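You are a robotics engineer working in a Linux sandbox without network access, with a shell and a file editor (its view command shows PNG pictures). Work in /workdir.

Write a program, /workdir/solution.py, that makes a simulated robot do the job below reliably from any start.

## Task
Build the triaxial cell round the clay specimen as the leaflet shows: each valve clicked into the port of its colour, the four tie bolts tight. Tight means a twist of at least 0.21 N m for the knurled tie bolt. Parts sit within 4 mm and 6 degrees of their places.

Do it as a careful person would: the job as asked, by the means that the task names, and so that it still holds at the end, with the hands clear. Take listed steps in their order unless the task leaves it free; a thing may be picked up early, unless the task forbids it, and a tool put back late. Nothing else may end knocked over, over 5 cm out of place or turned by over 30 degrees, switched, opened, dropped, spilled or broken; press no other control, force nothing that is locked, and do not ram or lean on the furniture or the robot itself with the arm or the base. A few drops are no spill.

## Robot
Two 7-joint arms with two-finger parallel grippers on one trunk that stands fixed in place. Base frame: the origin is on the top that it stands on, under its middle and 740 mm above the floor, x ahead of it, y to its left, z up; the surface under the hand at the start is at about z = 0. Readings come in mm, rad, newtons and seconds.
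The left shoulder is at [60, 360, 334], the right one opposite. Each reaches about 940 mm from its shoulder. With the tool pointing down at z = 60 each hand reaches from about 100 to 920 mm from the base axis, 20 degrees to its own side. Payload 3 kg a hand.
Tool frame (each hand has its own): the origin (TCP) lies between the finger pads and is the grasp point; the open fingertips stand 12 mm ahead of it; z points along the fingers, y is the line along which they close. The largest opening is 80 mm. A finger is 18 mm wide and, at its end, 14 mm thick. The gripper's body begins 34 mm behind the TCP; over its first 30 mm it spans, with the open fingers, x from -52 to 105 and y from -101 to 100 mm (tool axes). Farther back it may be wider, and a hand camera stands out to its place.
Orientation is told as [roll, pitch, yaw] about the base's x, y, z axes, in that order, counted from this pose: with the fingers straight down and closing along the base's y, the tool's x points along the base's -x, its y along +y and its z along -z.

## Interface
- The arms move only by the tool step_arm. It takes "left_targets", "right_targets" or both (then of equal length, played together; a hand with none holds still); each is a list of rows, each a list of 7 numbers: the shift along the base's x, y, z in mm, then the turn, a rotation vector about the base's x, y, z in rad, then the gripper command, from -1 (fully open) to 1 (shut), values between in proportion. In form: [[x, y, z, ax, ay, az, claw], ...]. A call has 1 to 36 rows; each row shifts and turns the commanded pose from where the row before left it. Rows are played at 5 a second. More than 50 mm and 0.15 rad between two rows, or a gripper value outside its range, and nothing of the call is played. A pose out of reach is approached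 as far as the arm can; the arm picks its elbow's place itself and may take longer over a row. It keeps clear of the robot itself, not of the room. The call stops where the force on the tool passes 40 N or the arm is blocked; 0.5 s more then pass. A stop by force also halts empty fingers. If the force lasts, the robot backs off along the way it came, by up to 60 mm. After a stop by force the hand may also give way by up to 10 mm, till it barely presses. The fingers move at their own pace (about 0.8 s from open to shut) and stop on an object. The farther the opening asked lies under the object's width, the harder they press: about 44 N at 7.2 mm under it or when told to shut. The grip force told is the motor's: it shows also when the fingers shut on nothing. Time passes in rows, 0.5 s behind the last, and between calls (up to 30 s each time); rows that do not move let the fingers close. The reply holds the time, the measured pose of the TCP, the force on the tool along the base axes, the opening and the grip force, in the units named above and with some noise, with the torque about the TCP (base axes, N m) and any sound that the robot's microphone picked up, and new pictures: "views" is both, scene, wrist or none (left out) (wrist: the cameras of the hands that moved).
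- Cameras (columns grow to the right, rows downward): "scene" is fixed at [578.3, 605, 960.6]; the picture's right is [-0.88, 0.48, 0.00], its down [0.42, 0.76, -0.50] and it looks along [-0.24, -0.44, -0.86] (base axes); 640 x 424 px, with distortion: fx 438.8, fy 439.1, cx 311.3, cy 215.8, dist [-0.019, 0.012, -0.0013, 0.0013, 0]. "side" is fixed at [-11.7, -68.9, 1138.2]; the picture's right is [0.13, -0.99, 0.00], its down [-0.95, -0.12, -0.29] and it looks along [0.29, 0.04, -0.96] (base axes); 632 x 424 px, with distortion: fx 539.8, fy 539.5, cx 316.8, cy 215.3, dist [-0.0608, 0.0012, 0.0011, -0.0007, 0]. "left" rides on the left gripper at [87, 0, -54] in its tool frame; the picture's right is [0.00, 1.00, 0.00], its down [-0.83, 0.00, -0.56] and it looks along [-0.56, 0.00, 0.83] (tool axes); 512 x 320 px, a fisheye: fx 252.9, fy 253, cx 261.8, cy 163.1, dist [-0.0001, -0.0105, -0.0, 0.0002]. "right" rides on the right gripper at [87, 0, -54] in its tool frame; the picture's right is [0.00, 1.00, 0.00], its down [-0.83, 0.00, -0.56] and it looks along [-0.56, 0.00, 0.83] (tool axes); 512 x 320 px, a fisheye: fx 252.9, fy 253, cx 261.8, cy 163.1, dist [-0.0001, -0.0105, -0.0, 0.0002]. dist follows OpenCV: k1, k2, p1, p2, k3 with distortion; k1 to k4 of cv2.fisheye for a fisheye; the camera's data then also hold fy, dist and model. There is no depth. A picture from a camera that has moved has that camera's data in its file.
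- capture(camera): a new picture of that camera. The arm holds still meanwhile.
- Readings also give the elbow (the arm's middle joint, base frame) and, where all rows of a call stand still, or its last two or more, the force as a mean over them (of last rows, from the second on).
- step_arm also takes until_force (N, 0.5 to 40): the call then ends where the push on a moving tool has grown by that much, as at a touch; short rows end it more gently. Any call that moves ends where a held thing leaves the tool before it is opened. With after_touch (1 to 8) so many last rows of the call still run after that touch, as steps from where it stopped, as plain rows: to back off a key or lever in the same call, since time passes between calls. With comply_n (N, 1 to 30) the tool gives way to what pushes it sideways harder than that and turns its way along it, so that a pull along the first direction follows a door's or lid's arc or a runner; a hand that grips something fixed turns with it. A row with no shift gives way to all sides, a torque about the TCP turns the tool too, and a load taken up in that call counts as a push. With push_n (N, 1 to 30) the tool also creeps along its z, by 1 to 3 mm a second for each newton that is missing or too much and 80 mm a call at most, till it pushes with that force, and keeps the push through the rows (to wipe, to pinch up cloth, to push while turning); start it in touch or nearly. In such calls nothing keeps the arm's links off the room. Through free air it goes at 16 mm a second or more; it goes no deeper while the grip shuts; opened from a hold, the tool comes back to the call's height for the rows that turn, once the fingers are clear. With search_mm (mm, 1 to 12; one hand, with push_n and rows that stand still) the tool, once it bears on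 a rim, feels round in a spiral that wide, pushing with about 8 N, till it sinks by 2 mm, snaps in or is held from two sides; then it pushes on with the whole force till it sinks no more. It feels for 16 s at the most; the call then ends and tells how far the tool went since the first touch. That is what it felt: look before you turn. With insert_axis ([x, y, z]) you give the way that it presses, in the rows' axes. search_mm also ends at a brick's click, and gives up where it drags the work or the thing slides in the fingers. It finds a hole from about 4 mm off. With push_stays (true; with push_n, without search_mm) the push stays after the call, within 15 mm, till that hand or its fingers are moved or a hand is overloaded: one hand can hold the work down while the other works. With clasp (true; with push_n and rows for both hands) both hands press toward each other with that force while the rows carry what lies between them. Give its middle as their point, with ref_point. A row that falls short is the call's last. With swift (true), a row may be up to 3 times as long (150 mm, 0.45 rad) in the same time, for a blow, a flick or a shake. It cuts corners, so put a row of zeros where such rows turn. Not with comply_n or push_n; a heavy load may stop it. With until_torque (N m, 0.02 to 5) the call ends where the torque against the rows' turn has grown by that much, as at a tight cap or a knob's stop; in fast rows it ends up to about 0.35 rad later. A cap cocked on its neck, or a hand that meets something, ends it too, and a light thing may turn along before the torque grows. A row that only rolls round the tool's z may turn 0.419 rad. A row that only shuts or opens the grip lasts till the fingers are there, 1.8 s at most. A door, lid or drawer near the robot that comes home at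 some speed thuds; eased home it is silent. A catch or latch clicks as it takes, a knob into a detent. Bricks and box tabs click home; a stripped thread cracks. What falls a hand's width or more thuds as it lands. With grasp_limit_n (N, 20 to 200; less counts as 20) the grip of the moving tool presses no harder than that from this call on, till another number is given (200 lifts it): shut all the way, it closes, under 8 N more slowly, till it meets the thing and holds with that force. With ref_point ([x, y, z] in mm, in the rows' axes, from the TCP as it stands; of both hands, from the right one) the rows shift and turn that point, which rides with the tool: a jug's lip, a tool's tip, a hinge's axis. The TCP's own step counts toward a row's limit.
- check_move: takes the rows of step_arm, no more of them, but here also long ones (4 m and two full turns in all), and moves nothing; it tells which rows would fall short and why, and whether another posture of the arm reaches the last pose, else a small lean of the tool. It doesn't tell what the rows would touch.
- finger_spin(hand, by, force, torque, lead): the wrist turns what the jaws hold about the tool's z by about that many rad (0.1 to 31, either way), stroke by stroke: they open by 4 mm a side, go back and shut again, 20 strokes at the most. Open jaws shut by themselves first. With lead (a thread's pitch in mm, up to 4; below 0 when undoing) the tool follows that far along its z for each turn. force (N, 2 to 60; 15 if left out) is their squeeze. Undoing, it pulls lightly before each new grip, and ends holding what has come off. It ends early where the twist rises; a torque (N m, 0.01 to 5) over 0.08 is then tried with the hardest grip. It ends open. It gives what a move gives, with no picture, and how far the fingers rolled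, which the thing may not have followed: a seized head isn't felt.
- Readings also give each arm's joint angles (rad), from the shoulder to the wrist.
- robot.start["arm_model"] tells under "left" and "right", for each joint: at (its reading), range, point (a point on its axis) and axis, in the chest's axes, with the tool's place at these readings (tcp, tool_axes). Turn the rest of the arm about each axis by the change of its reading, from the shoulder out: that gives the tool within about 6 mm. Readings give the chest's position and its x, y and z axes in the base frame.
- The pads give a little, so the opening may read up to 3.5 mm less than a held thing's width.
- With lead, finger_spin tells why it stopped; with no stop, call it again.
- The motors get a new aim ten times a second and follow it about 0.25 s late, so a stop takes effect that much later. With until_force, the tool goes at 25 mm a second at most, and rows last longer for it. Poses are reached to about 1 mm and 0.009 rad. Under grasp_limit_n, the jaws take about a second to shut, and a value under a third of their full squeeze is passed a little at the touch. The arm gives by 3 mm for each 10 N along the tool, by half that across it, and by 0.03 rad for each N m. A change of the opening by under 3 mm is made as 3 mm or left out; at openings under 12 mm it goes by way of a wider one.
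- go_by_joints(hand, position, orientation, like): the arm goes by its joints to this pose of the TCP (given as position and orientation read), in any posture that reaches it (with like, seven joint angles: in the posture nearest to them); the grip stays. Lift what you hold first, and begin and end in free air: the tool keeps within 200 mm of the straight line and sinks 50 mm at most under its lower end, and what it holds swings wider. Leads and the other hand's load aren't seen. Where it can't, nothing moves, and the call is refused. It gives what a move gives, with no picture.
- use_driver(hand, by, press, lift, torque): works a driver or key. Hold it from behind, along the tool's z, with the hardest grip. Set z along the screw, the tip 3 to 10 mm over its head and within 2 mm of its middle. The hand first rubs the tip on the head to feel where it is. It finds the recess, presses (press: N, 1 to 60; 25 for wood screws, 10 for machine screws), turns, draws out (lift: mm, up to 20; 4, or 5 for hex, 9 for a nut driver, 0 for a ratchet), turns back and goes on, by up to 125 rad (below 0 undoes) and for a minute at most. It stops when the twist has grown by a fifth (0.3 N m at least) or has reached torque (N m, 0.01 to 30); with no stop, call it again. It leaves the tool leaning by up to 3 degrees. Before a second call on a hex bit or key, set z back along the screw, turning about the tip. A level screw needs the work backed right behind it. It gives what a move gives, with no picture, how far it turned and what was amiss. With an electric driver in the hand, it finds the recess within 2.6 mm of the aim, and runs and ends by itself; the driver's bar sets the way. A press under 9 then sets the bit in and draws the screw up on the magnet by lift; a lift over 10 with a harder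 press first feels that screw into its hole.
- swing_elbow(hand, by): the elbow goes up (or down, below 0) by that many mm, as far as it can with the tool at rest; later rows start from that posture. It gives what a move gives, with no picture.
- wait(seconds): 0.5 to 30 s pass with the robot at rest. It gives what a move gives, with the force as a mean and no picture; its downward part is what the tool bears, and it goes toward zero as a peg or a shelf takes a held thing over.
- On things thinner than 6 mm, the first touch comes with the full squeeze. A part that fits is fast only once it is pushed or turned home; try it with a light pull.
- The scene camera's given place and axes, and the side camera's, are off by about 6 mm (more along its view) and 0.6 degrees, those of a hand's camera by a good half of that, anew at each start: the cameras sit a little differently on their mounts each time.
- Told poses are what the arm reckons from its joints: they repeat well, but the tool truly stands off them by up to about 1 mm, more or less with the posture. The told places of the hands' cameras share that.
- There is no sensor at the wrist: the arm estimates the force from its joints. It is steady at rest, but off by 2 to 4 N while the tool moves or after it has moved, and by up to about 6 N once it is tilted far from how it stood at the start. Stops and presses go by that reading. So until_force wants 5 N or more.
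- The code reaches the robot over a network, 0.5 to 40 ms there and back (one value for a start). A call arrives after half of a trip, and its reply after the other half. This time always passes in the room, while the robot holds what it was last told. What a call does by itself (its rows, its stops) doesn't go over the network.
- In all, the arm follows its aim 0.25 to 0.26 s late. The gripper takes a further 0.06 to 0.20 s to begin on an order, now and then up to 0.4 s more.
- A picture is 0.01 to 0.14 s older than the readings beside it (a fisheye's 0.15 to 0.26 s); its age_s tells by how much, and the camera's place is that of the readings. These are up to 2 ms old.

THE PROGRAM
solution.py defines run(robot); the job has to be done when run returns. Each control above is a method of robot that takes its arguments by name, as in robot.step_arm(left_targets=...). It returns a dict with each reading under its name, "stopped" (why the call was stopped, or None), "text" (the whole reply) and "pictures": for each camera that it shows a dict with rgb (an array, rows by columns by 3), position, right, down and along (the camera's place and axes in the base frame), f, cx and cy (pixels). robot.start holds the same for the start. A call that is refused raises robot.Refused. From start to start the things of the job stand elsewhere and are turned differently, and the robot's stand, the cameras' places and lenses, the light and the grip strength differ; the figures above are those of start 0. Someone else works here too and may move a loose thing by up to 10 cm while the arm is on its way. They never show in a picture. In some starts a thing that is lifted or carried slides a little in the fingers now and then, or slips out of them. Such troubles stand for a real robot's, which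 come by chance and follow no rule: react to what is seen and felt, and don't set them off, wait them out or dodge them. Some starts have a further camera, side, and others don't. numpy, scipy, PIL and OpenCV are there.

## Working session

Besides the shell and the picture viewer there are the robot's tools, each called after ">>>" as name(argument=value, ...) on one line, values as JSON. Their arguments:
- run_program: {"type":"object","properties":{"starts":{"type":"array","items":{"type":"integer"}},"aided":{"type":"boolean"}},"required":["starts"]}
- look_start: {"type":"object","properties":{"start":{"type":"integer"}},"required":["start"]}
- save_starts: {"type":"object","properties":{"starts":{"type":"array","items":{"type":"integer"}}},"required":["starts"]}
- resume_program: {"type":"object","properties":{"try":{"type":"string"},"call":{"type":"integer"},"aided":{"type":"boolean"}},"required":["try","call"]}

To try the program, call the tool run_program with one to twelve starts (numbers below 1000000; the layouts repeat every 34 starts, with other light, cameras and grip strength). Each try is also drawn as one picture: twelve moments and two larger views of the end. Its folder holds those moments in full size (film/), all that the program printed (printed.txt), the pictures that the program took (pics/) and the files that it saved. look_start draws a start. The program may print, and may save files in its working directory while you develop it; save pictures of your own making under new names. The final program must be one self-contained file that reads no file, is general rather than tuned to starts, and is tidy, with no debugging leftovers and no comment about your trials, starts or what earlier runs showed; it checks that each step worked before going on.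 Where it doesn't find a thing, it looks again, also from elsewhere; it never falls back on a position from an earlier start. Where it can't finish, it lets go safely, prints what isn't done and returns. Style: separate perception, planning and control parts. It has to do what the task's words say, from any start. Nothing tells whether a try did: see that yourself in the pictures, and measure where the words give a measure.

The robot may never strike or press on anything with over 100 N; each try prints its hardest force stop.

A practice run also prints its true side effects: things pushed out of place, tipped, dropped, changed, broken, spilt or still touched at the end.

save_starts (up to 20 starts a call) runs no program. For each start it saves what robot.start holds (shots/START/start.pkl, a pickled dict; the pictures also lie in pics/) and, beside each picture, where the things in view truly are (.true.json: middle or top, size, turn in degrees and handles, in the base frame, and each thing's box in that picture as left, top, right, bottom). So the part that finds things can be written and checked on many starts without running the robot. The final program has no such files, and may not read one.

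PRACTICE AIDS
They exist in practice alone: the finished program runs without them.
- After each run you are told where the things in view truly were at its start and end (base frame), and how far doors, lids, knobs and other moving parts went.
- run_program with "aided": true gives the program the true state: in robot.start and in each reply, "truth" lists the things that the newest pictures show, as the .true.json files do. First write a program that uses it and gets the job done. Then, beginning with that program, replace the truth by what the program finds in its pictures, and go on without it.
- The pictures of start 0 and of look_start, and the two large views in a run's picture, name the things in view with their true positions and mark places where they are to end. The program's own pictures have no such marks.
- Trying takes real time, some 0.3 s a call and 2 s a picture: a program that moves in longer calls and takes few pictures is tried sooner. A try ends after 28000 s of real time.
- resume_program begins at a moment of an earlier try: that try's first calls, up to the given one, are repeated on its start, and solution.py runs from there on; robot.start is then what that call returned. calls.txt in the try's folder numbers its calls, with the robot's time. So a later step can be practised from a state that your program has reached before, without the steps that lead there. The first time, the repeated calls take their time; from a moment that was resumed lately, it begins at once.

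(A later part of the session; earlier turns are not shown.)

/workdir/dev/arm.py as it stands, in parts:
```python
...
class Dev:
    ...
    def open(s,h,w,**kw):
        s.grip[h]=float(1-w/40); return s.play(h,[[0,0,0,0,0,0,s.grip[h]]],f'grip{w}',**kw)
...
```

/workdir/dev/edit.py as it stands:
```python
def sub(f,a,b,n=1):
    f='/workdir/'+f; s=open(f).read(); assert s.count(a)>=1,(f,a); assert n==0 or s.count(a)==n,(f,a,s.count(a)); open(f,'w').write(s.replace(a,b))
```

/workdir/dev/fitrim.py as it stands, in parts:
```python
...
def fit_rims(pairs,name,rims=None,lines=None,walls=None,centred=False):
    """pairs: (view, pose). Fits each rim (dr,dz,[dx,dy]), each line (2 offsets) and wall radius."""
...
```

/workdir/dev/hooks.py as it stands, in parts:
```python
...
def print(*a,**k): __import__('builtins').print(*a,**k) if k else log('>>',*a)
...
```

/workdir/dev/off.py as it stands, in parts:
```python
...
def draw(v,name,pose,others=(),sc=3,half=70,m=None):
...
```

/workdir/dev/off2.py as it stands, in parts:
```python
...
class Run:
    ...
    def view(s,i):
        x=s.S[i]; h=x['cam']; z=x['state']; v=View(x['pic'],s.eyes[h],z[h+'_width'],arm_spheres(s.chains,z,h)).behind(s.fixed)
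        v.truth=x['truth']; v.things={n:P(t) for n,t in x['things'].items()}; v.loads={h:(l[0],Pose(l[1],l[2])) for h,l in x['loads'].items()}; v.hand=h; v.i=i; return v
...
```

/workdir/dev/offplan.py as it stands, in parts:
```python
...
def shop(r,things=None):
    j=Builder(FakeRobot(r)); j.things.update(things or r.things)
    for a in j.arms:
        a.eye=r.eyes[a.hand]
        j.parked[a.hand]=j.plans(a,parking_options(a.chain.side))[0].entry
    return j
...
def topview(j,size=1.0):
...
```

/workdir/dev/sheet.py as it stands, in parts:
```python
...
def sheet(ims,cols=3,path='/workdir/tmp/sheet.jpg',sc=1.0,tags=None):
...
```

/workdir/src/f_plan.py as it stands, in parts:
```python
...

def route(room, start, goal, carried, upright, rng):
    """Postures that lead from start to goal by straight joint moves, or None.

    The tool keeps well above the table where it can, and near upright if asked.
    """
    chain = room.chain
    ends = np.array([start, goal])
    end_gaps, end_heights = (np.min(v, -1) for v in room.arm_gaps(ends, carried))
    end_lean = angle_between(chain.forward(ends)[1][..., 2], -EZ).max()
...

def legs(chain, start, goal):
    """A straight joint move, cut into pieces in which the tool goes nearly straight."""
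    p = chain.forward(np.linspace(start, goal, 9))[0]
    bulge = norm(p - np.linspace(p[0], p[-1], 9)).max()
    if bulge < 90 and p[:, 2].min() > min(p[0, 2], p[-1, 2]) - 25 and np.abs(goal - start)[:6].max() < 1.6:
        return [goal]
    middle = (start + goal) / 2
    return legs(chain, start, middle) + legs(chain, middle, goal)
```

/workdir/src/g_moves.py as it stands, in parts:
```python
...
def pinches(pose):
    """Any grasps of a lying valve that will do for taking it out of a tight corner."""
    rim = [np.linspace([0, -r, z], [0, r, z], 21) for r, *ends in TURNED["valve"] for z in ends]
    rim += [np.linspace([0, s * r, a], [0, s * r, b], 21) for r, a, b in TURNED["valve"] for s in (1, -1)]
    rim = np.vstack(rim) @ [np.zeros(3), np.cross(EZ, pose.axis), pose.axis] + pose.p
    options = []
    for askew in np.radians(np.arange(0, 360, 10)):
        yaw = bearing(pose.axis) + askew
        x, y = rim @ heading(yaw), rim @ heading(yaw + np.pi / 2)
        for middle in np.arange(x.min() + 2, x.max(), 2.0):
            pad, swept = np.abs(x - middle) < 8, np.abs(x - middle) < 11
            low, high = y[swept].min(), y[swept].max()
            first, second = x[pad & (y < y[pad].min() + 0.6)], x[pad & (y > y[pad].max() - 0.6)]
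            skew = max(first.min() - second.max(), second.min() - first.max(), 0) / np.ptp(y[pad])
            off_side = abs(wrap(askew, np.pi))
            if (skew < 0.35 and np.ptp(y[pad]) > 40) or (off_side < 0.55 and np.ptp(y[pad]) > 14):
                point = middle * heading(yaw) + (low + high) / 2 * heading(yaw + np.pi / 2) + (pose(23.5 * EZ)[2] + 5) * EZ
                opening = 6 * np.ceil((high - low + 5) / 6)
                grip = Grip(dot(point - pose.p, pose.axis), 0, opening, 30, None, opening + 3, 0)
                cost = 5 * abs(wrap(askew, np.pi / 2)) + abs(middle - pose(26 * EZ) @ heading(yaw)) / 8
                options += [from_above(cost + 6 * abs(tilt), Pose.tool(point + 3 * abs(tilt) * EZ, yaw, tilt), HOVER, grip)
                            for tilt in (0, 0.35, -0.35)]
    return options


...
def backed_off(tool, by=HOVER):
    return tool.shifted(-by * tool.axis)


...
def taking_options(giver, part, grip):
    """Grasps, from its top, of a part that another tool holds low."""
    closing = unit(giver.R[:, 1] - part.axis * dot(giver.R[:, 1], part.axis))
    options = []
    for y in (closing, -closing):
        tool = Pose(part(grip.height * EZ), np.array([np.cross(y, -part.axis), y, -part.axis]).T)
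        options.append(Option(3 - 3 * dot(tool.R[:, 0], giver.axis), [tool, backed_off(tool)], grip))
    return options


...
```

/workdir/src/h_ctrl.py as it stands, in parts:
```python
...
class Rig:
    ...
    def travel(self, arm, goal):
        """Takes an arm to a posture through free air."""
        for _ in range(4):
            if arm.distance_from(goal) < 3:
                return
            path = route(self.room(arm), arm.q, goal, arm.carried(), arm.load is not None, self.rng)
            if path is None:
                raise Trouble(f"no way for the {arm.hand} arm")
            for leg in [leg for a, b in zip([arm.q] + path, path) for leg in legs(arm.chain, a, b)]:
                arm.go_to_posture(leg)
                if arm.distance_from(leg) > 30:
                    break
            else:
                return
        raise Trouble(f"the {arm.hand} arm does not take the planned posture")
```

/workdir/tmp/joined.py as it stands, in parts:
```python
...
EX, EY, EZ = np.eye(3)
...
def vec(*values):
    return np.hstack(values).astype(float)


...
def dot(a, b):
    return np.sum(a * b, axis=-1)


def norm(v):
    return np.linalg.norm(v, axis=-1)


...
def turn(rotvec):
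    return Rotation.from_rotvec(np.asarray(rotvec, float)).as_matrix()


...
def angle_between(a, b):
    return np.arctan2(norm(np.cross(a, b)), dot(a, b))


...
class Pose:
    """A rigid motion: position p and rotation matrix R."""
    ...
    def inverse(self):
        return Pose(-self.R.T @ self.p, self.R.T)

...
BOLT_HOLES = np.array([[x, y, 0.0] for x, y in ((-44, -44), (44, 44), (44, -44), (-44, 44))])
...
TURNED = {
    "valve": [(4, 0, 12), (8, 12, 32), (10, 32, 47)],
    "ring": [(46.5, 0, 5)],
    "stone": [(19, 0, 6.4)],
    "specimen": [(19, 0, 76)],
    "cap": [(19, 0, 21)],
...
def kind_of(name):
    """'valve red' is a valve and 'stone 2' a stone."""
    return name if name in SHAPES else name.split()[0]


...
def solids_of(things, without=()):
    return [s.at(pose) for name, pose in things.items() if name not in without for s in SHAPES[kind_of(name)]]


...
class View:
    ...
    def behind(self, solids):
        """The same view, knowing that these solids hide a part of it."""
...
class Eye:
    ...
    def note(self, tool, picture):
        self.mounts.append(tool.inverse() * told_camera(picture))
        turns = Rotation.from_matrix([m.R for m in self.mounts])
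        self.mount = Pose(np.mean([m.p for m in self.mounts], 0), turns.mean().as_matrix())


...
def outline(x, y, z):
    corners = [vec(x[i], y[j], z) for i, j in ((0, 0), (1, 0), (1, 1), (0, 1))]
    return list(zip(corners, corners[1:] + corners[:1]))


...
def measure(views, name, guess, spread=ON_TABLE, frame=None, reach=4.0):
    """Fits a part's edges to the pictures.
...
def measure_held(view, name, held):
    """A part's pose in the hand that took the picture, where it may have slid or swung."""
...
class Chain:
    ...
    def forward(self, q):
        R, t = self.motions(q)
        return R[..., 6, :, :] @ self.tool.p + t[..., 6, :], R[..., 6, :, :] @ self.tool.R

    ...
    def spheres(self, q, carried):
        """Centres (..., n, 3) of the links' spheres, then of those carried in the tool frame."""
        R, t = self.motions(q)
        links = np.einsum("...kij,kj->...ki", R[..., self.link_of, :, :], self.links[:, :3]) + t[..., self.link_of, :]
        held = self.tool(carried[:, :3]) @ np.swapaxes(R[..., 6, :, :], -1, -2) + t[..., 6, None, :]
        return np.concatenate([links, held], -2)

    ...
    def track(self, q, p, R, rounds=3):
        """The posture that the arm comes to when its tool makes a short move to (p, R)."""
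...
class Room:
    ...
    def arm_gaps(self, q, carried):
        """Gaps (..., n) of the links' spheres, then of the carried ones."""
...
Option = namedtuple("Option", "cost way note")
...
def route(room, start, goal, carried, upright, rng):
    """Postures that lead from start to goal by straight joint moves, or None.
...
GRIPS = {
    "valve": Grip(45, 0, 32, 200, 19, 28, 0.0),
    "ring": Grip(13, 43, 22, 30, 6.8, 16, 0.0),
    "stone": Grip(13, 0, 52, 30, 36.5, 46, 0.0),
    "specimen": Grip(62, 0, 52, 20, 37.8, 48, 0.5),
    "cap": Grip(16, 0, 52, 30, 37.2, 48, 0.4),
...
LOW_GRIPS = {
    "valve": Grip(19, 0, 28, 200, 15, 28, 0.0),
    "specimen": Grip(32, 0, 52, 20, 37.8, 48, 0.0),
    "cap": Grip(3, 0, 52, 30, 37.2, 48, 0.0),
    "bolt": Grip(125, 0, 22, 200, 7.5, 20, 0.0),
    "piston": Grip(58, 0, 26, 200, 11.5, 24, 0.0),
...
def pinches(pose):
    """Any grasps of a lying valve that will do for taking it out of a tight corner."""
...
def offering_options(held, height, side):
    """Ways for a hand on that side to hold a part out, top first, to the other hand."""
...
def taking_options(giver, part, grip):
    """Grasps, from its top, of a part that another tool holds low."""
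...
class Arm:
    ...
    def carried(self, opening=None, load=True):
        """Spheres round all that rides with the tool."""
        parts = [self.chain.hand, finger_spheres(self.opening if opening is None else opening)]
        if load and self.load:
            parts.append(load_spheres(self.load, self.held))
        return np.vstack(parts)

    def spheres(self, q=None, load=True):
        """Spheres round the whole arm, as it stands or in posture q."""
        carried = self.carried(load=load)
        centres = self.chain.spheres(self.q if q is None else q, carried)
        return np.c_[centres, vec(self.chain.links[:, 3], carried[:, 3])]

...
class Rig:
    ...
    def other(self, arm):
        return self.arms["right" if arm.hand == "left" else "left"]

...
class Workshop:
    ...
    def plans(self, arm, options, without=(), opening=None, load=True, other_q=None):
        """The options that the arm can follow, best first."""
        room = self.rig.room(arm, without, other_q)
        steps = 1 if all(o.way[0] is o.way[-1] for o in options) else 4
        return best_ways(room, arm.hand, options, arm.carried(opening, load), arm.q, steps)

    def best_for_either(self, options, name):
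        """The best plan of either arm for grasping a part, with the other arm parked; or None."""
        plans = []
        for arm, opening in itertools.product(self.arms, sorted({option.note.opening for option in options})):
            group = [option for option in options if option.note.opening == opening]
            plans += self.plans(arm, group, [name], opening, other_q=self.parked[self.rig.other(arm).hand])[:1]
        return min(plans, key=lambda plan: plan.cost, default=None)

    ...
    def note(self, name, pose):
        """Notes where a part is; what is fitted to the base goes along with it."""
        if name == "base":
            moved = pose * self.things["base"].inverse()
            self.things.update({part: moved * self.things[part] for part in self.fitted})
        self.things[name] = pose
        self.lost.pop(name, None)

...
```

```bash
cd /workdir/dev && cat > t_x.py <<'EOF'
from offplan import *
import time
r=Run('022_start46'); j=shop(r); j.rig.reply=r.S[-1]['state']
n='valve blue'; p=j.best_for_either(pinches(j.things[n]),n); arm=j.rig.arms[p.hand]
print(p.cost,p.entry,p.inner,p.option.way[0].p,p.option.way[0].axis, j.parked, arm.q)
st=dict(j.rig.reply); st['left_joint angles']=j.parked['left']; st['right_joint angles']=j.parked['right']; st['right_width']=p.option.note.opening; j.rig.reply=st
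room=j.rig.room(arm); car=arm.carried()
g,h=room.arm_gaps(p.entry,car); k=np.argsort(g)[:6]; print(k,g[k],h.min())
for s in range(4):
    t=time.time(); path=route(room,arm.q,p.entry,car,False,np.random.default_rng(s)); print(path and len(path),time.time()-t)
cv2.imwrite('/workdir/tmp/sheet.jpg',topview(j,0.8))
r=Run('022_start28'); v=r.view(52); j=shop(r,v.things); j.rig.reply=r.S[52]['state']
g=j.rig.arms['right']; t=j.rig.other(g); g.load,g.held=v.loads['right']; g.grip=LOW_GRIPS['valve']
held=g.held; grip=GRIPS['valve']; name=g.load; print(held.p,held.axis,held.inverse().p)
offers=j.plans(g,offering_options(held,grip.height,g.chain.side))
for offer in offers:
    tool=offer.option.way[0]
    takes=j.plans(t,taking_options(tool,tool*held,grip),[name],grip.opening,other_q=offer.inner)
    o=taking_options(tool,tool*held,grip); o=min(o,key=lambda o:o.cost); car=t.carried(grip.opening); B=np.c_[o.way[0](car[:,:3]),car[:,3]]; A=g.spheres(offer.inner,False)
    D=cdist(A[:,:3],B[:,:3])-A[:,3,None]-B[:,3]; a,b=np.unravel_index(D.argmin(),D.shape)
    print('  ',tool.p,tool.axis,[round(p.cost,1) for p in takes],D.min(),tool.inverse()(A[a,:3]),car[b])
EOF
python3 t_x.py
```

```text
5.492350364640243 [ 1.04  0.54 -1.25  2.9  -2.4  -0.51 -1.26] [ 0.59  0.59 -0.83  2.88 -2.13 -0.3  -1.53] [ 177.19 -385.01   15.31] [-0.33 -0.1  -0.94] {'left': array([-0.3 , -0.53, -0.64,  2.23, -0.32,  1.36,  0.19]), 'right': array([-0.49, -0.48, -0.5 ,  2.24, -0.23,  1.34,  0.12])} [ 1.    0.3   0.07  2.38 -0.05  0.46 -2.03]
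[137 133  89 138 134 139] [23.52 24.67 24.77 24.96 26.16 26.41] 61.84939230908803
None 6.57081413269043
2 3.217007875442505
None 3.589771270751953
None 3.077791452407837
[17.48 -0.    9.63] [-0.97  0.   -0.24] [-5.23 -0.08 19.26]
   [330.   -20.1  283.09] [ 0.    0.61 -0.79] [] 1.026077082370339 [-41.    -8.02 -55.01] [-41.   8. -55.  14.]
   [330.   -24.2  289.78] [ 0.    0.35 -0.94] [] 1.0304468962812265 [-40.99   7.98 -55.01] [-41.  -8. -55.  14.]
   [339.64 -17.64 283.09] [-0.29  0.54 -0.79] [] 1.036089396103005 [-40.99   7.99 -55.  ] [-41.  -8. -55.  14.]
   [410.   -20.1  283.09] [ 0.    0.61 -0.79] [] 1.0294546718806394 [-40.99  -8.02 -55.01] [-41.   8. -55.  14.]
   [341.6  -21.24 289.78] [-0.17  0.31 -0.94] [] 1.0365734722166664 [-40.99   7.99 -55.01] [-41.  -8. -55.  14.]
   [330.    59.9  283.09] [ 0.    0.61 -0.79] [] 1.0218061623496055 [-41.    -8.02 -55.01] [-41.   8. -55.  14.]
   [330.    55.8  289.78] [ 0.    0.35 -0.94] [] 1.0284766095756694 [-40.99   7.99 -55.  ] [-41.  -8. -55.  14.]
   [318.4  -21.24 289.78] [ 0.17  0.31 -0.94] [] 1.0161039463120218 [-41.01   7.98 -55.01] [-41.  -8. -55.  14.]
   [ 330.   -104.2   289.78] [ 0.    0.35 -0.94] [] 1.0320928245448968 [-40.99   7.98 -55.02] [-41.  -8. -55.  14.]
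   [ 330.   -100.1   283.09] [ 0.    0.61 -0.79] [] 1.0273060940665353 [-41.    -8.02 -55.02] [-41.   8. -55.  14.]
   [320.36 -17.64 283.09] [ 0.29  0.54 -0.79] [] 0.9940444677143319 [-41.03  -8.03 -55.02] [-41.   8. -55.  14.]
   [250.   -20.1  283.09] [ 0.    0.61 -0.79] [] 1.0066813633953835 [-41.02  -8.03 -55.04] [-41.   8. -55.  14.]
```

View /workdir/tmp/sheet.jpg

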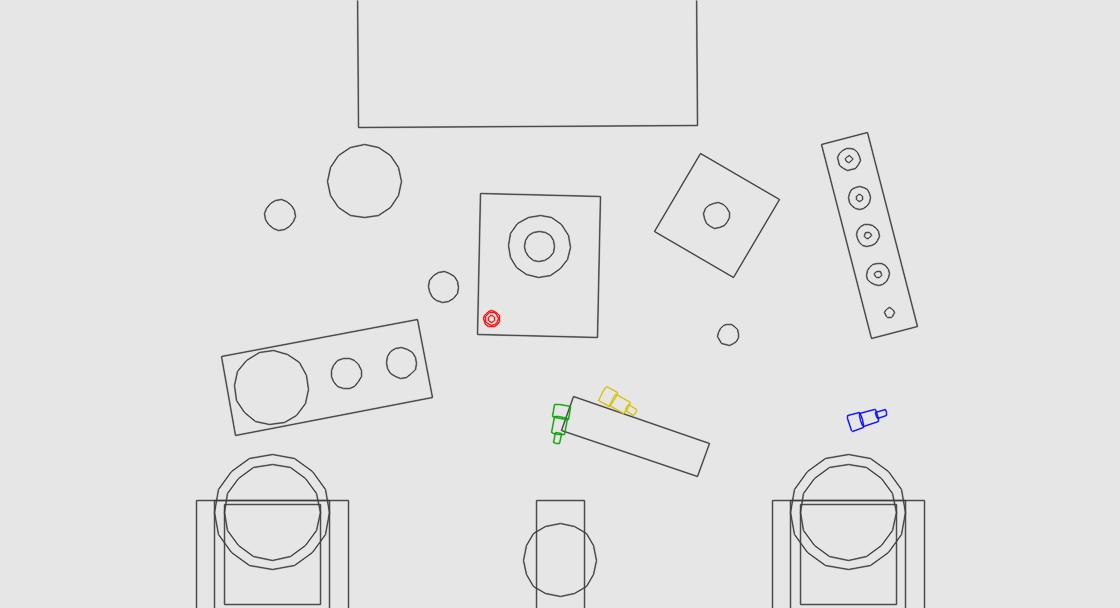

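```bash
cd /workdir/dev && python3 - <<'EOF'
from edit import sub
sub('src/g_moves.py','for tilt in (0, 0.35, -0.35)]','for tilt in (0, 0.35, -0.35, 0.7, -0.7)]')
sub('src/g_moves.py','''    for y in (closing, -closing):
        tool = Pose(part(grip.height * EZ), np.array([np.cross(y, -part.axis), y, -part.axis]).T)
        options.append(Option(3 - 3 * dot(tool.R[:, 0], giver.axis), [tool, backed_off(tool)], grip))
''','''    for y, tilt in itertools.product((closing, -closing), (0, 0.2, -0.2, 0.4, -0.4)):
        tool = Pose(part(grip.height * EZ), turn(tilt * y) @ np.array([np.cross(y, -part.axis), y, -part.axis]).T)
        options.append(Option(3 - 3 * dot(tool.R[:, 0], giver.axis) + 15 * abs(tilt), [tool, backed_off(tool)], grip))
''')
EOF
cat > t_y.py <<'EOF'
from offplan import *
import time
r=Run('022_start46'); j=shop(r); j.rig.reply=r.S[-1]['state']
n='valve blue'; t=time.time(); O=pinches(j.things[n]); print(len(O),time.time()-t)
for arm in j.arms:
    for op in sorted({o.note.opening for o in O}):
        t=time.time(); P_=j.plans(arm,[o for o in O if o.note.opening==op],[n],op,other_q=j.parked[j.rig.other(arm).hand])
        print(arm.hand,op,round(time.time()-t,1),[(round(p.cost,1),round(p.option.cost,1),p.inner,p.option.way[0].axis) for p in P_[:2]])
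print(arm.chain.low,arm.chain.high)
EOF
python3 t_y.py | sed 's/np.float64//g; s/array//g'; python3 t_x.py | tail -12 | cut -c1-120
```

```text
2155 0.07816910743713379
left 24.0 0.2 []
left 30.0 0.4 []
left 36.0 0.1 []
left 42.0 0.0 []
left 54.0 0.5 []
right 24.0 0.2 [((9.2), (6.1), ([-0.51,  0.5 , -0.27,  2.8 , -2.4 , -0.27, -0.59]), ([-0.2 ,  0.28, -0.94])), ((10.0), (4.2), ([-0.78,  0.49, -0.05,  2.82, -2.52, -0.21, -3.49]), ([-0.15,  0.31, -0.94]))]
right 30.0 0.4 [((7.0), (4.6), ([-0.51,  0.49, -0.26,  2.85, -2.32, -0.24, -0.67]), ([-0.2 ,  0.28, -0.94])), ((7.3), (4.8), ([-0.51,  0.49, -0.27,  2.84, -2.32, -0.25, -0.67]), ([-0.2 ,  0.28, -0.94]))]
right 36.0 0.2 [((6.5), (4.1), ([-0.53,  0.48, -0.24,  2.86, -2.32, -0.23, -0.67]), ([-0.2 ,  0.28, -0.94])), ((6.5), (3.9), ([-0.51,  0.48, -0.27,  2.88, -2.25, -0.23, -0.75]), ([-0.2 ,  0.28, -0.94]))]
right 42.0 0.1 [((7.3), (4.8), ([-0.37,  0.49, -0.29,  2.83, -2.38, -0.25, -0.67]), ([-0.25,  0.24, -0.94])), ((7.4), (4.9), ([-0.37,  0.49, -0.28,  2.84, -2.38, -0.25, -0.67]), ([-0.25,  0.24, -0.94]))]
right 54.0 0.5 [((5.5), (2.1), ([ 0.59,  0.59, -0.83,  2.88, -2.13, -0.3 , -1.53]), ([-0.33, -0.1 , -0.94])), ((5.7), (2.4), ([ 0.58,  0.58, -0.83,  2.89, -2.14, -0.29, -1.53]), ([-0.33, -0.1 , -0.94]))]
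[-2.86 -1.73 -2.86  0.1  -2.86 -0.58 -3.65] [2.86 1.73 2.86 3.04 2.86 3.12 2.08]
   [330.   -20.1  283.09] [ 0.    0.61 -0.79] [np.float64(5.5), np.float64(8.3), np.float64(14.1), np.float64(16.3)] 1.0
   [330.   -24.2  289.78] [ 0.    0.35 -0.94] [np.float64(6.2), np.float64(8.6), np.float64(14.7), np.float64(16.9)] 1.0
   [339.64 -17.64 283.09] [-0.29  0.54 -0.79] [np.float64(5.7), np.float64(8.9), np.float64(14.8), np.float64(16.7)] 1.0
   [410.   -20.1  283.09] [ 0.    0.61 -0.79] [np.float64(5.5), np.float64(8.1), np.float64(13.9), np.float64(16.2)] 1.0
   [341.6  -21.24 289.78] [-0.17  0.31 -0.94] [np.float64(7.1), np.float64(17.9)] 1.0365734722166664 [-40.99   7.99 -55.
   [330.    59.9  283.09] [ 0.    0.61 -0.79] [np.float64(6.0), np.float64(9.0), np.float64(14.9), np.float64(16.7)] 1.0
   [330.    55.8  289.78] [ 0.    0.35 -0.94] [np.float64(6.9), np.float64(9.8), np.float64(15.4), np.float64(17.6)] 1.0
   [318.4  -21.24 289.78] [ 0.17  0.31 -0.94] [np.float64(5.6), np.float64(8.0), np.float64(14.0), np.float64(16.1)] 1.0
   [ 330.   -104.2   289.78] [ 0.    0.35 -0.94] [np.float64(5.9), np.float64(8.4), np.float64(14.1), np.float64(16.6)] 
   [ 330.   -100.1   283.09] [ 0.    0.61 -0.79] [np.float64(5.8), np.float64(8.0), np.float64(13.9), np.float64(16.6)] 
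   [320.36 -17.64 283.09] [ 0.29  0.54 -0.79] [np.float64(5.4), np.float64(7.9), np.float64(13.5), np.float64(16.0)] 0.9
   [250.   -20.1  283.09] [ 0.    0.61 -0.79] [np.float64(6.8), np.float64(9.1), np.float64(15.0), np.float64(17.6)] 1.0
```

```bash
cd /workdir/dev && cat > t_y.py <<'EOF'
from offplan import *
import time
r=Run('022_start46'); j=shop(r); j.rig.reply=r.S[-1]['state']
n='valve blue'; p=j.best_for_either(pinches(j.things[n]),n); arm=j.rig.arms[p.hand]
st=dict(j.rig.reply); st['left_joint angles']=j.parked['left']; st['right_joint angles']=j.parked['right']; st['right_width']=p.option.note.opening; j.rig.reply=st
room=j.rig.room(arm); car=arm.carried(); c=arm.chain
Q=np.linspace(arm.q,p.entry,21); g,h=room.arm_gaps(Q,car); P_,R_=c.forward(Q)
for q,gg,hh,pp,rr in zip(Q,g,h,P_,R_): print(q,gg.min().round(),gg.argmin(),hh.min().round(),pp.round(),np.degrees(angle_between(rr[:,2],-EZ)).round())
print(len(c.links),c.link_of)
path=route(room,arm.q,p.entry,car,False,np.random.default_rng(1)); print(path)
EOF
python3 t_y.py | sed 's/np.float64//g; s/array//g'
```

```text
[-0.49 -0.48 -0.5   2.24 -0.23  1.34  0.12] 60.0 0 274.0 [ 260. -740.  430.] 0.0
[-0.41 -0.43 -0.54  2.27 -0.34  1.24  0.05] 60.0 0 274.0 [ 277. -752.  401.] 6.0
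[-0.33 -0.38 -0.57  2.3  -0.45  1.15 -0.02] 60.0 0 274.0 [ 296. -761.  374.] 12.0
[-0.26 -0.33 -0.61  2.34 -0.55  1.06 -0.09] 60.0 0 274.0 [ 317. -764.  349.] 17.0
[-0.18 -0.28 -0.65  2.37 -0.66  0.97 -0.16] 60.0 0 274.0 [ 340. -762.  324.] 22.0
[-0.1  -0.22 -0.69  2.4  -0.77  0.88 -0.23] 60.0 0 272.0 [ 364. -755.  299.] 27.0
[-0.03 -0.17 -0.72  2.44 -0.88  0.78 -0.3 ] 60.0 0 246.0 [ 388. -741.  275.] 30.0
[ 0.05 -0.12 -0.76  2.47 -0.99  0.69 -0.36] 60.0 0 221.0 [ 410. -722.  250.] 33.0
[ 0.12 -0.07 -0.8   2.5  -1.1   0.6  -0.43] 60.0 0 196.0 [ 429. -697.  225.] 34.0
[ 0.2  -0.02 -0.84  2.54 -1.21  0.51 -0.5 ] 60.0 0 172.0 [ 444. -667.  199.] 35.0
[ 0.28  0.03 -0.87  2.57 -1.31  0.42 -0.57] 60.0 0 149.0 [ 452. -634.  173.] 35.0
[ 0.35  0.08 -0.91  2.6  -1.42  0.32 -0.64] 60.0 0 127.0 [ 453. -597.  148.] 33.0
[ 0.43  0.13 -0.95  2.64 -1.53  0.23 -0.71] 59.0 101 106.0 [ 447. -560.  124.] 31.0
[ 0.51  0.18 -0.99  2.67 -1.64  0.14 -0.78] 26.0 101 87.0 [ 432. -523.  102.] 27.0
[ 0.58  0.23 -1.02  2.7  -1.75  0.05 -0.85] -8.0 101 68.0 [ 409. -488.   83.] 23.0
[ 0.66  0.28 -1.06  2.74 -1.86 -0.04 -0.91] -38.0 101 51.0 [ 380. -457.   68.] 18.0
[ 0.74  0.33 -1.1   2.77 -1.97 -0.14 -0.98] -35.0 100 40.0 [ 344. -431.   58.] 13.0
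[ 0.81  0.38 -1.13  2.8  -2.07 -0.23 -1.05] -18.0 33 35.0 [ 305. -411.   53.] 9.0
[ 0.89  0.44 -1.17  2.83 -2.18 -0.32 -1.12] -18.0 94 37.0 [ 262. -396.   54.] 9.0
[ 0.96  0.49 -1.21  2.87 -2.29 -0.41 -1.19] 13.0 94 46.0 [ 219. -388.   62.] 13.0
[ 1.04  0.54 -1.25  2.9  -2.4  -0.51 -1.26] 24.0 137 62.0 [ 177. -385.   75.] 20.0
29 [0 0 0 2 2 2 2 2 3 3 3 3 3 3 3 4 4 4 4 4 4 4 4 4 5 5 5 5 5]
[([ 1.95, -0.34, -1.46,  2.86, -2.34, -0.11, -0.82]), ([ 1.04,  0.54, -1.25,  2.9 , -2.4 , -0.51, -1.26])]
```

```bash
cd /workdir/dev && cp ../src/f_plan.py ../tmp/f_plan_prm.py && python3 - <<'EOF'
s=open('/workdir/src/f_plan.py').read()
a=s.index('def route('); b=s.index('def legs(')
s=s[:a]+'''class Router:
    """Finds postures that lead from one posture to another by straight joint moves.

    The tool keeps well away from everything where it can, and near upright if asked.
    """

    # Tries, gap to keep, height to keep and lean allowed, from generous to tight.
    STAGES = ((40, 35, 160, 0.35), (80, 25, 120, 0.7), (500, 15, 60, 1.5))

    def __init__(self, room, start, goal, carried, upright, rng):
        self.room, self.chain, self.carried, self.upright, self.rng = room, room.chain, carried, upright, rng
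        self.ends = np.array([start, goal])
        self.end_gaps, self.end_heights = (np.min(v, -1) for v in room.arm_gaps(self.ends, carried))
        self.end_lean = self.lean(self.ends).max()

    def lean(self, q):
        return angle_between(self.chain.forward(q)[1][..., 2], -EZ)

    def advance(self, a, b, stage):
        """The farthest posture that is come to on the way from a to b."""
        _, margin, floor, lean = stage
        q = np.linspace(a, b, int(np.abs(b - a).max() / 0.04) + 3)
        gaps, heights = self.room.arm_gaps(q, self.carried)
        away = np.abs(q[:, None] - self.ends).max(-1)
        fits = gaps.min(-1) >= np.minimum(margin, (self.end_gaps - 2 + 50 * away).min(-1))
        fits &= heights.min(-1) >= np.minimum(floor, (self.end_heights - 8 + 120 * away).min(-1))
        fits &= self.lean(q) < self.end_lean + lean + (0 if self.upright else 0.6)
        return b if fits.all() else q[max(fits.argmin() - 3, 0)]

    def sample(self, near):
        """A random posture, mostly with the tool higher and more upright than in posture near."""
        rng, chain = self.rng, self.chain
        q = near + rng.normal(0, rng.uniform(0.1, 0.7), 7)
        if rng.uniform() < 0.7:
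            raised = chain.forward(near)[0] + vec(rng.normal(0, 70, 2), rng.uniform(0, 250))
            for share in (0.25, 0.5, 1.0):
                p, R = chain.forward(q)
                q = chain.track(q, p + share * (raised - p), turn(share * np.cross(R[:, 2], -EZ)) @ R, 1)
        return np.clip(q, chain.low + 0.08, chain.high - 0.08)

    def connect(self, stage):
        """Grows a tree of paths from either end until the two meet."""
        trees = [[[end]] for end in self.ends]

        def nearest(tree, q):
            return min(tree, key=lambda path: norm(path[-1] - q))

        grown = trees[0][0]
        for k in range(stage[0]):
            met = nearest(trees[1 - k % 2], grown[-1])
            if self.advance(grown[-1], met[-1], stage) is met[-1]:
                return grown + met[::-1] if k % 2 == 0 else met + grown[::-1]
            tree = trees[1 - k % 2]
            pool = tree if self.rng.uniform() < 0.7 else trees[k % 2]
            target = self.sample(pool[self.rng.integers(len(pool))][-1])
            grown = nearest(tree, target)
            step = self.advance(grown[-1], target, stage)
            if norm(step - grown[-1]) > 0.1:
                grown = grown + [step]
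                tree.append(grown)
        return None

    def shortened(self, path, stage):
        """The path without needless corners, and with the others cut as far as they can be."""
        k = 1
        while k < len(path) - 1:
            before, corner, after = path[k - 1:k + 2]
            middle = (before + after) / 2
            for share in (1.0, 0.7, 0.4, 0.0):
                cut = corner + share * (middle - corner)
                if self.advance(before, cut, stage) is cut and self.advance(cut, after, stage) is after:
                    break
            path[k:k + 1] = [] if share == 1.0 else [cut]
            k += share != 1.0
        return path

    def route(self):
        """The postures after the start, or None."""
        for stage in self.STAGES:
            path = self.connect(stage)
            if path:
                return self.shortened(self.shortened(path, stage), stage)[1:]
        return None


'''+s[b:]
open('/workdir/src/f_plan.py','w').write(s)
from edit import sub
sub('src/h_ctrl.py','path = route(self.room(arm), arm.q, goal, arm.carried(), arm.load is not None, self.rng)','path = Router(self.room(arm), arm.q, goal, arm.carried(), arm.load is not None, self.rng).route()')
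EOF
cat > t_y.py <<'EOF'
from offplan import *
import time
s=open('/workdir/tmp/f_plan_prm.py').read(); exec(s[s.index('def route('):s.index('def legs(')])
def both(room,a,b,car,up,seed):
    out=[]
    for f in (lambda g:route(room,a,b,car,up,g),lambda g:Router(room,a,b,car,up,g).route()):
        t=time.time(); path=f(np.random.default_rng(seed)); t=time.time()-t
        out.append('None %.1fs'%t if not path else '%d nodes len %.1f legs %d %.1fs'%(len(path),norm(np.diff([a]+path,axis=0)).sum(),sum(len(legs(room.chain,x,y)) for x,y in zip([a]+path,path)),t))
    return out
r=Run('022_start46'); j=shop(r); j.rig.reply=r.S[-1]['state']
n='valve blue'; p=j.best_for_either(pinches(j.things[n]),n); arm=j.rig.arms[p.hand]
st=dict(j.rig.reply); st['left_joint angles']=j.parked['left']; st['right_joint angles']=j.parked['right']; st['right_width']=p.option.note.opening; j.rig.reply=st
room=j.rig.room(arm); car=arm.carried(); c=arm.chain
for s_ in range(6): print(both(room,arm.q,p.entry,car,False,s_))
r=Run('022_start28'); j=shop(r)
for i in range(28,107):
    a,b=r.S[i-1],r.S[i]; h=b['cam']; v=r.view(i); j.things.clear(); j.things.update(v.things); j.rig.reply=b['state']; arm=j.rig.arms[h]
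    for x in j.arms: x.load=None
    if h in v.loads: arm.load,arm.held=v.loads[h]
    if a['cam']!=h and len(v.loads): continue
    o=both(j.rig.room(arm),vec(a['state'][h+'_joint angles']),arm.q,arm.carried(),arm.load is not None,0)
    if not o[0].startswith('1 n') or not o[1].startswith('1 n'): print(i,o)
EOF
python3 t_y.py
```

```text
['None 7.1s', '3 nodes len 8.3 legs 5 1.6s']
['2 nodes len 5.2 legs 4 3.6s', '2 nodes len 5.2 legs 4 1.6s']
['None 4.0s', '2 nodes len 5.8 legs 5 1.3s']
['None 3.3s', '4 nodes len 4.6 legs 5 1.6s']
['None 6.1s', '3 nodes len 5.1 legs 4 1.4s']
['3 nodes len 4.6 legs 4 3.2s', '2 nodes len 5.4 legs 4 1.2s']
28 ['2 nodes len 4.3 legs 4 0.1s', '3 nodes len 4.8 legs 3 0.3s']
30 ['2 nodes len 3.8 legs 3 0.0s', '3 nodes len 3.8 legs 4 0.1s']
32 ['2 nodes len 2.2 legs 2 0.0s', '2 nodes len 2.0 legs 2 0.0s']
35 ['2 nodes len 3.8 legs 4 0.1s', '2 nodes len 3.7 legs 4 0.2s']
36 ['2 nodes len 1.5 legs 2 0.0s', '2 nodes len 2.4 legs 2 0.1s']
44 ['2 nodes len 2.2 legs 2 0.0s', '2 nodes len 2.1 legs 2 0.1s']
51 ['3 nodes len 2.7 legs 3 0.2s', '2 nodes len 2.9 legs 3 0.2s']
54 ['2 nodes len 0.6 legs 2 0.0s', '2 nodes len 0.6 legs 2 0.0s']
61 ['2 nodes len 3.0 legs 5 0.0s', '2 nodes len 3.0 legs 3 0.1s']
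62 ['2 nodes len 2.4 legs 2 0.1s', '2 nodes len 2.2 legs 2 0.2s']
65 ['2 nodes len 1.6 legs 2 0.0s', '2 nodes len 1.5 legs 2 0.2s']
66 ['2 nodes len 1.5 legs 2 0.0s', '2 nodes len 1.6 legs 2 0.2s']
70 ['2 nodes len 0.6 legs 2 0.0s', '2 nodes len 0.6 legs 2 0.0s']
73 ['2 nodes len 1.1 legs 2 0.0s', '2 nodes len 1.0 legs 2 0.0s']
74 ['2 nodes len 1.0 legs 2 0.0s', '2 nodes len 1.0 legs 2 0.0s']
77 ['2 nodes len 0.6 legs 2 0.0s', '2 nodes len 0.7 legs 2 0.0s']
78 ['2 nodes len 0.7 legs 2 0.0s', '2 nodes len 0.7 legs 2 0.0s']
82 ['2 nodes len 1.1 legs 2 0.0s', '2 nodes len 1.1 legs 2 0.0s']
85 ['2 nodes len 1.9 legs 2 0.0s', '2 nodes len 1.9 legs 2 0.0s']
86 ['2 nodes len 1.2 legs 2 0.0s', '2 nodes len 1.5 legs 2 0.0s']
90 ['2 nodes len 1.5 legs 2 0.1s', '2 nodes len 1.1 legs 2 0.1s']
94 ['2 nodes len 1.5 legs 2 0.0s', '2 nodes len 1.5 legs 2 0.1s']
106 ['2 nodes len 1.4 legs 2 0.0s', '2 nodes len 1.4 legs 2 0.0s']
```

```bash
cd /workdir/dev && cat > t_x.py <<'EOF'
from off2 import *
r=Run('022_start28')
ims=[]
for i,n in ((61,'ring'),(63,'ring'),(67,'stone 1'),(77,'cap'),(79,'cap'),(81,'chamber'),(83,'chamber'),(84,'chamber'),(85,'plate'),(87,'plate'),(89,'bolt 1'),(91,'bolt 1')):
    v=r.view(i); oth=solids_of(v.things,[n]); vv=v.behind(oth)
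    if v.loads and n in [l[0] for l in v.loads.values()]: p=v.tool*measure_held(vv,n,v.loads[v.hand][1]).pose
    else: p=measure([vv],n,v.things[n]).pose
    ims.append(draw(v,n,p,oth))
cv2.imwrite('../tmp/sheet.jpg',np.vstack([np.hstack(ims[k:k+4]) for k in (0,4,8)]))
EOF
python3 t_x.py
```

```text
(no output)
```

View /workdir/tmp/sheet.jpg

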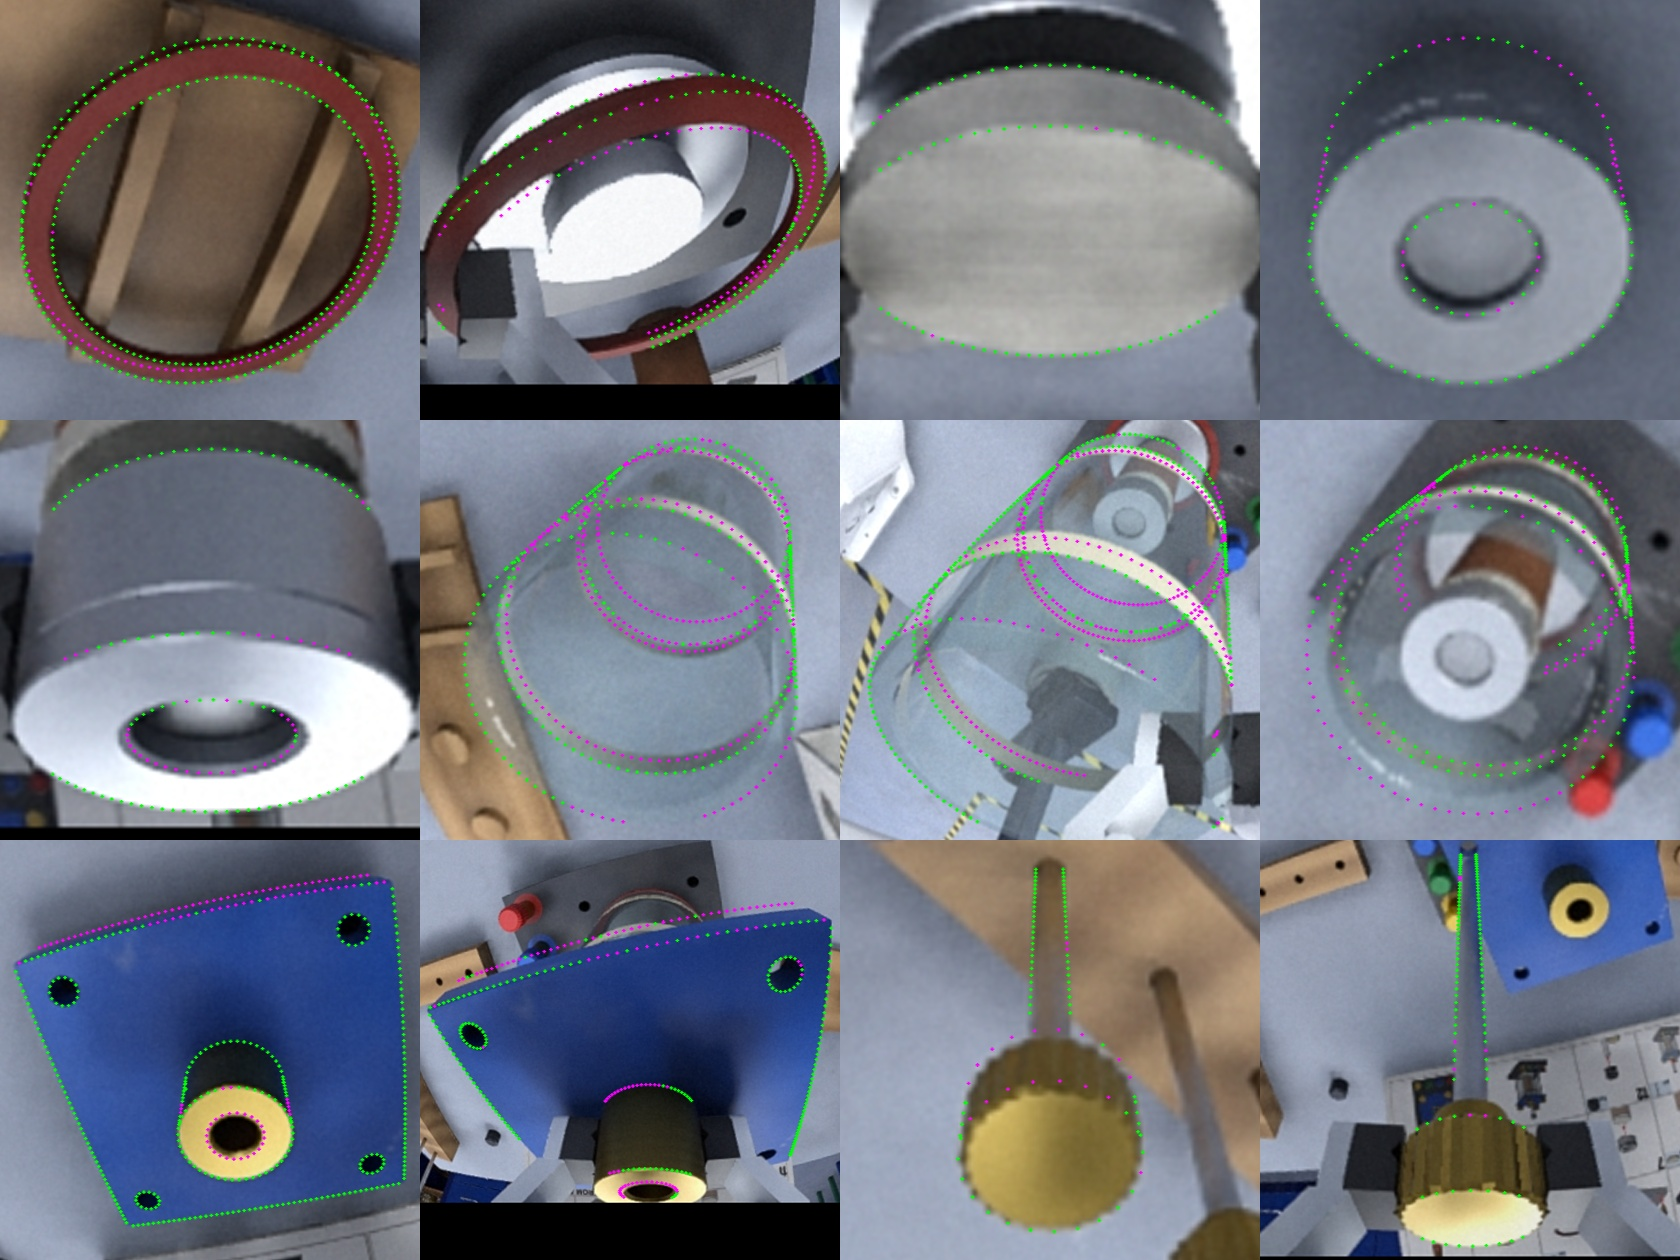

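```bash
cd /workdir/dev && cat > t_fit.py <<'EOF'
from fitrim import *
def gather(pats,kind,held=True,rest=True):
    out=[]
    for pat in pats:
        r=Run(pat)
        for i in range(28,len(r.S)):
            x=r.S[i]; names=[n for n in list(x['things'])+[l[0] for l in x['loads'].values()] if kind_of(n)==kind]
            v=None
            for n in names:
                loaded=n not in x['things']
                if loaded and not(held and x['loads'].get(x['cam'],[0])[0]==n) or not loaded and not rest: continue
                t=r.tool(x)
                if not loaded and norm(x['things'][n][0]+vec(0,0,TURNED[kind][-1][2] if kind in TURNED else 0)-t.p)>130: continue
                v=v or r.view(i); vv=v.behind(solids_of({**v.things,**{l[0]:v.tool*l[1] for h,l in v.loads.items() if h==v.hand}},[n]))
                if loaded: m=measure([vv],n,v.tool*v.loads[v.hand][1],vec(3,.3,.3,.003,.003,.1),v.tool)
                else: m=measure([vv],n,v.things[n])
                if m.quality>0.4 and m.seen>40: out.append((vv,m.pose))
    print(kind,len(out)); return out
if __name__=='__main__':
    R=['022_start28']
    p=gather(R,'ring',held=False); fit_rims(p,'ring',[(46.5,5),(39.5,5),(46.5,0),(39.5,0)],centred=True)
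    p=gather(R,'stone'); fit_rims(p,'stone 1',centred=True)
    p=gather(R,'specimen'); fit_rims(p,'specimen',centred=True)
    p=gather(R,'cap'); fit_rims(p,'cap',[(19,21),(8.6,21),(19,0)],centred=True)
    p=gather(R,'chamber'); fit_rims(p,'chamber',[(46,z) for z in (0,25,31,109,115,140)]+[(39.5,140)],centred=True)
    p=gather(R,'plate'); fit_rims(p,'plate',[(4.7,q+18*EZ) for q in BOLT_HOLES],lines=outline((-57,57),(-57,57),18)+outline((-57,57),(-57,57),6),walls=[]); fit_rims(p,'plate',[(16,46),(7,46),(16,18)],[],centred=True)
    p=gather(R,'bolt'); fit_rims(p,'bolt 1',[(13.5,191),(13.5,175),(7,167)],centred=True)
    p=gather(R+['022_start46','021_start46'],'valve'); fit_rims(p,'valve red',centred=True)
EOF
python3 t_fit.py | sed 's/np.float64//g'
```

```text
ring 10
  rim r46.5->46.57 at [0. 0. 5.]->[0.   0.   4.73] n824 w0.80 rms0.23
  rim r39.5->39.94 at [0. 0. 5.]->[0.   0.   4.69] n206 w0.63 rms0.35
  rim r46.5->46.76 at [0. 0. 0.]->[0.   0.   3.79] n789 w0.50 rms0.37
  rim r39.5->38.94 at [0. 0. 0.]->[0.   0.   2.15] n130 w0.63 rms0.31
stone 15
  rim r19->18.94 at [0.  0.  6.4]->[0.   0.   6.42] n818 w0.75 rms0.25
  rim r19->19.07 at [0. 0. 0.]->[0.   0.   0.09] n500 w0.65 rms0.30
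specimen 10
  rim r19->18.89 at [ 0.  0. 76.]->[ 0.    0.   76.01] n231 w0.76 rms0.26
  rim r19->19.01 at [0. 0. 0.]->[0.   0.   0.03] n300 w0.75 rms0.27
  wall r19->18.94 0..76 n611 w0.84 rms0.22
cap 4
  rim r19->18.96 at [ 0.  0. 21.]->[ 0.    0.   20.99] n251 w0.74 rms0.25
  rim r8.6->8.87 at [ 0.  0. 21.]->[ 0.    0.   21.02] n159 w0.57 rms0.33
  rim r19->19.08 at [0. 0. 0.]->[0.   0.   0.13] n141 w0.70 rms0.25
  wall r19->18.92 0..21 n50 w0.39 rms0.46
chamber 5
  rim r46->45.82 at [0. 0. 0.]->[0.   0.   0.33] n375 w0.29 rms0.40
  rim r46->46.39 at [ 0.  0. 25.]->[ 0.   0.  25.1] n370 w0.52 rms0.32
  rim r46->46.07 at [ 0.  0. 31.]->[ 0.    0.   35.53] n364 w0.53 rms0.32
  rim r46->46.10 at [  0.   0. 109.]->[  0.    0.  105.7] n273 w0.61 rms0.31
  rim r46->45.92 at [  0.   0. 115.]->[  0.     0.   115.73] n248 w0.66 rms0.30
  rim r46->45.74 at [  0.   0. 140.]->[  0.     0.   140.33] n200 w0.53 rms0.29
  rim r39.5->39.32 at [  0.   0. 140.]->[  0.     0.   140.14] n176 w0.20 rms0.53
  wall r46->45.98 0..140 n298 w0.60 rms0.33
plate 4
  rim r4.7->4.59 at [-44. -44.  18.]->[-43.97 -44.14  18.09] n30 w0.97 rms0.10
  rim r4.7->4.71 at [44. 44. 18.]->[44.08 43.42 18.7 ] n75 w0.70 rms0.29
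  rim r4.7->4.76 at [ 44. -44.  18.]->[ 44.48 -43.77  18.94] n75 w0.68 rms0.31
  rim r4.7->4.48 at [-44.  44.  18.]->[-44.12  44.23  17.92] n25 w0.96 rms0.10
  line mid [  0. -57.  18.] shift [ 0.   -0.01 -0.03] n197 w0.87 rms0.19
  line mid [57.  0. 18.] shift [-0.12 -0.   -0.55] n200 w0.54 rms0.27
  line mid [ 0. 57. 18.] shift [ 0.   -0.12  0.03] n147 w0.96 rms0.11
  line mid [-57.   0.  18.] shift [0.22 0.   0.11] n83 w0.92 rms0.15
  line mid [  0. -57.   6.] shift [0. 0. 0.] n0 w0.00 rms0.00
  line mid [57.  0.  6.] shift [0.87 0.   4.29] n200 w0.58 rms0.37
  line mid [ 0. 57.  6.] shift [0. 0. 0.] n0 w0.00 rms0.00
  line mid [-57.   0.   6.] shift [0. 0. 0.] n0 w0.00 rms0.00
  rim r16->16.00 at [ 0.  0. 46.]->[ 0.    0.   45.94] n140 w0.68 rms0.28
  rim r7->7.12 at [ 0.  0. 46.]->[ 0.   0.  46.3] n93 w0.57 rms0.37
  rim r16->16.14 at [ 0.  0. 18.]->[ 0.    0.   18.84] n107 w0.66 rms0.33
  wall r16->15.89 18.0..46 n58 w0.66 rms0.27
bolt 30
  rim r13.5->13.76 at [  0.   0. 191.]->[  0.     0.   191.02] n518 w0.56 rms0.35
  rim r13.5->13.30 at [  0.   0. 175.]->[  0.     0.   174.65] n0 w0.00 rms0.00
  rim r7->7.00 at [  0.   0. 167.]->[  0.   0. 167.] n0 w0.00 rms0.00
  wall r14->13.78 175..191 n59 w0.73 rms0.29
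  wall r4->3.97 0..167 n2399 w0.66 rms0.29
valve 92
  rim r8->7.85 at [ 0.  0. 47.]->[ 0.   0.  47.1] n1201 w0.66 rms0.29
  rim r9.8->9.84 at [ 0.  0. 45.]->[ 0.    0.   44.97] n1252 w0.66 rms0.29
  rim r9.8->9.80 at [ 0.  0. 32.]->[ 0.    0.   32.04] n1435 w0.62 rms0.29
  rim r8->7.93 at [ 0.   0.  11.8]->[ 0.    0.   11.64] n1345 w0.54 rms0.37
  rim r2.5->2.55 at [0. 0. 0.]->[0.   0.   0.01] n375 w0.58 rms0.30
  wall r4->3.99 3..12 n361 w0.51 rms0.32
  wall r8->7.72 12..32 n1153 w0.62 rms0.33
  wall r9.8->9.86 32..45 n751 w0.80 rms0.23
```

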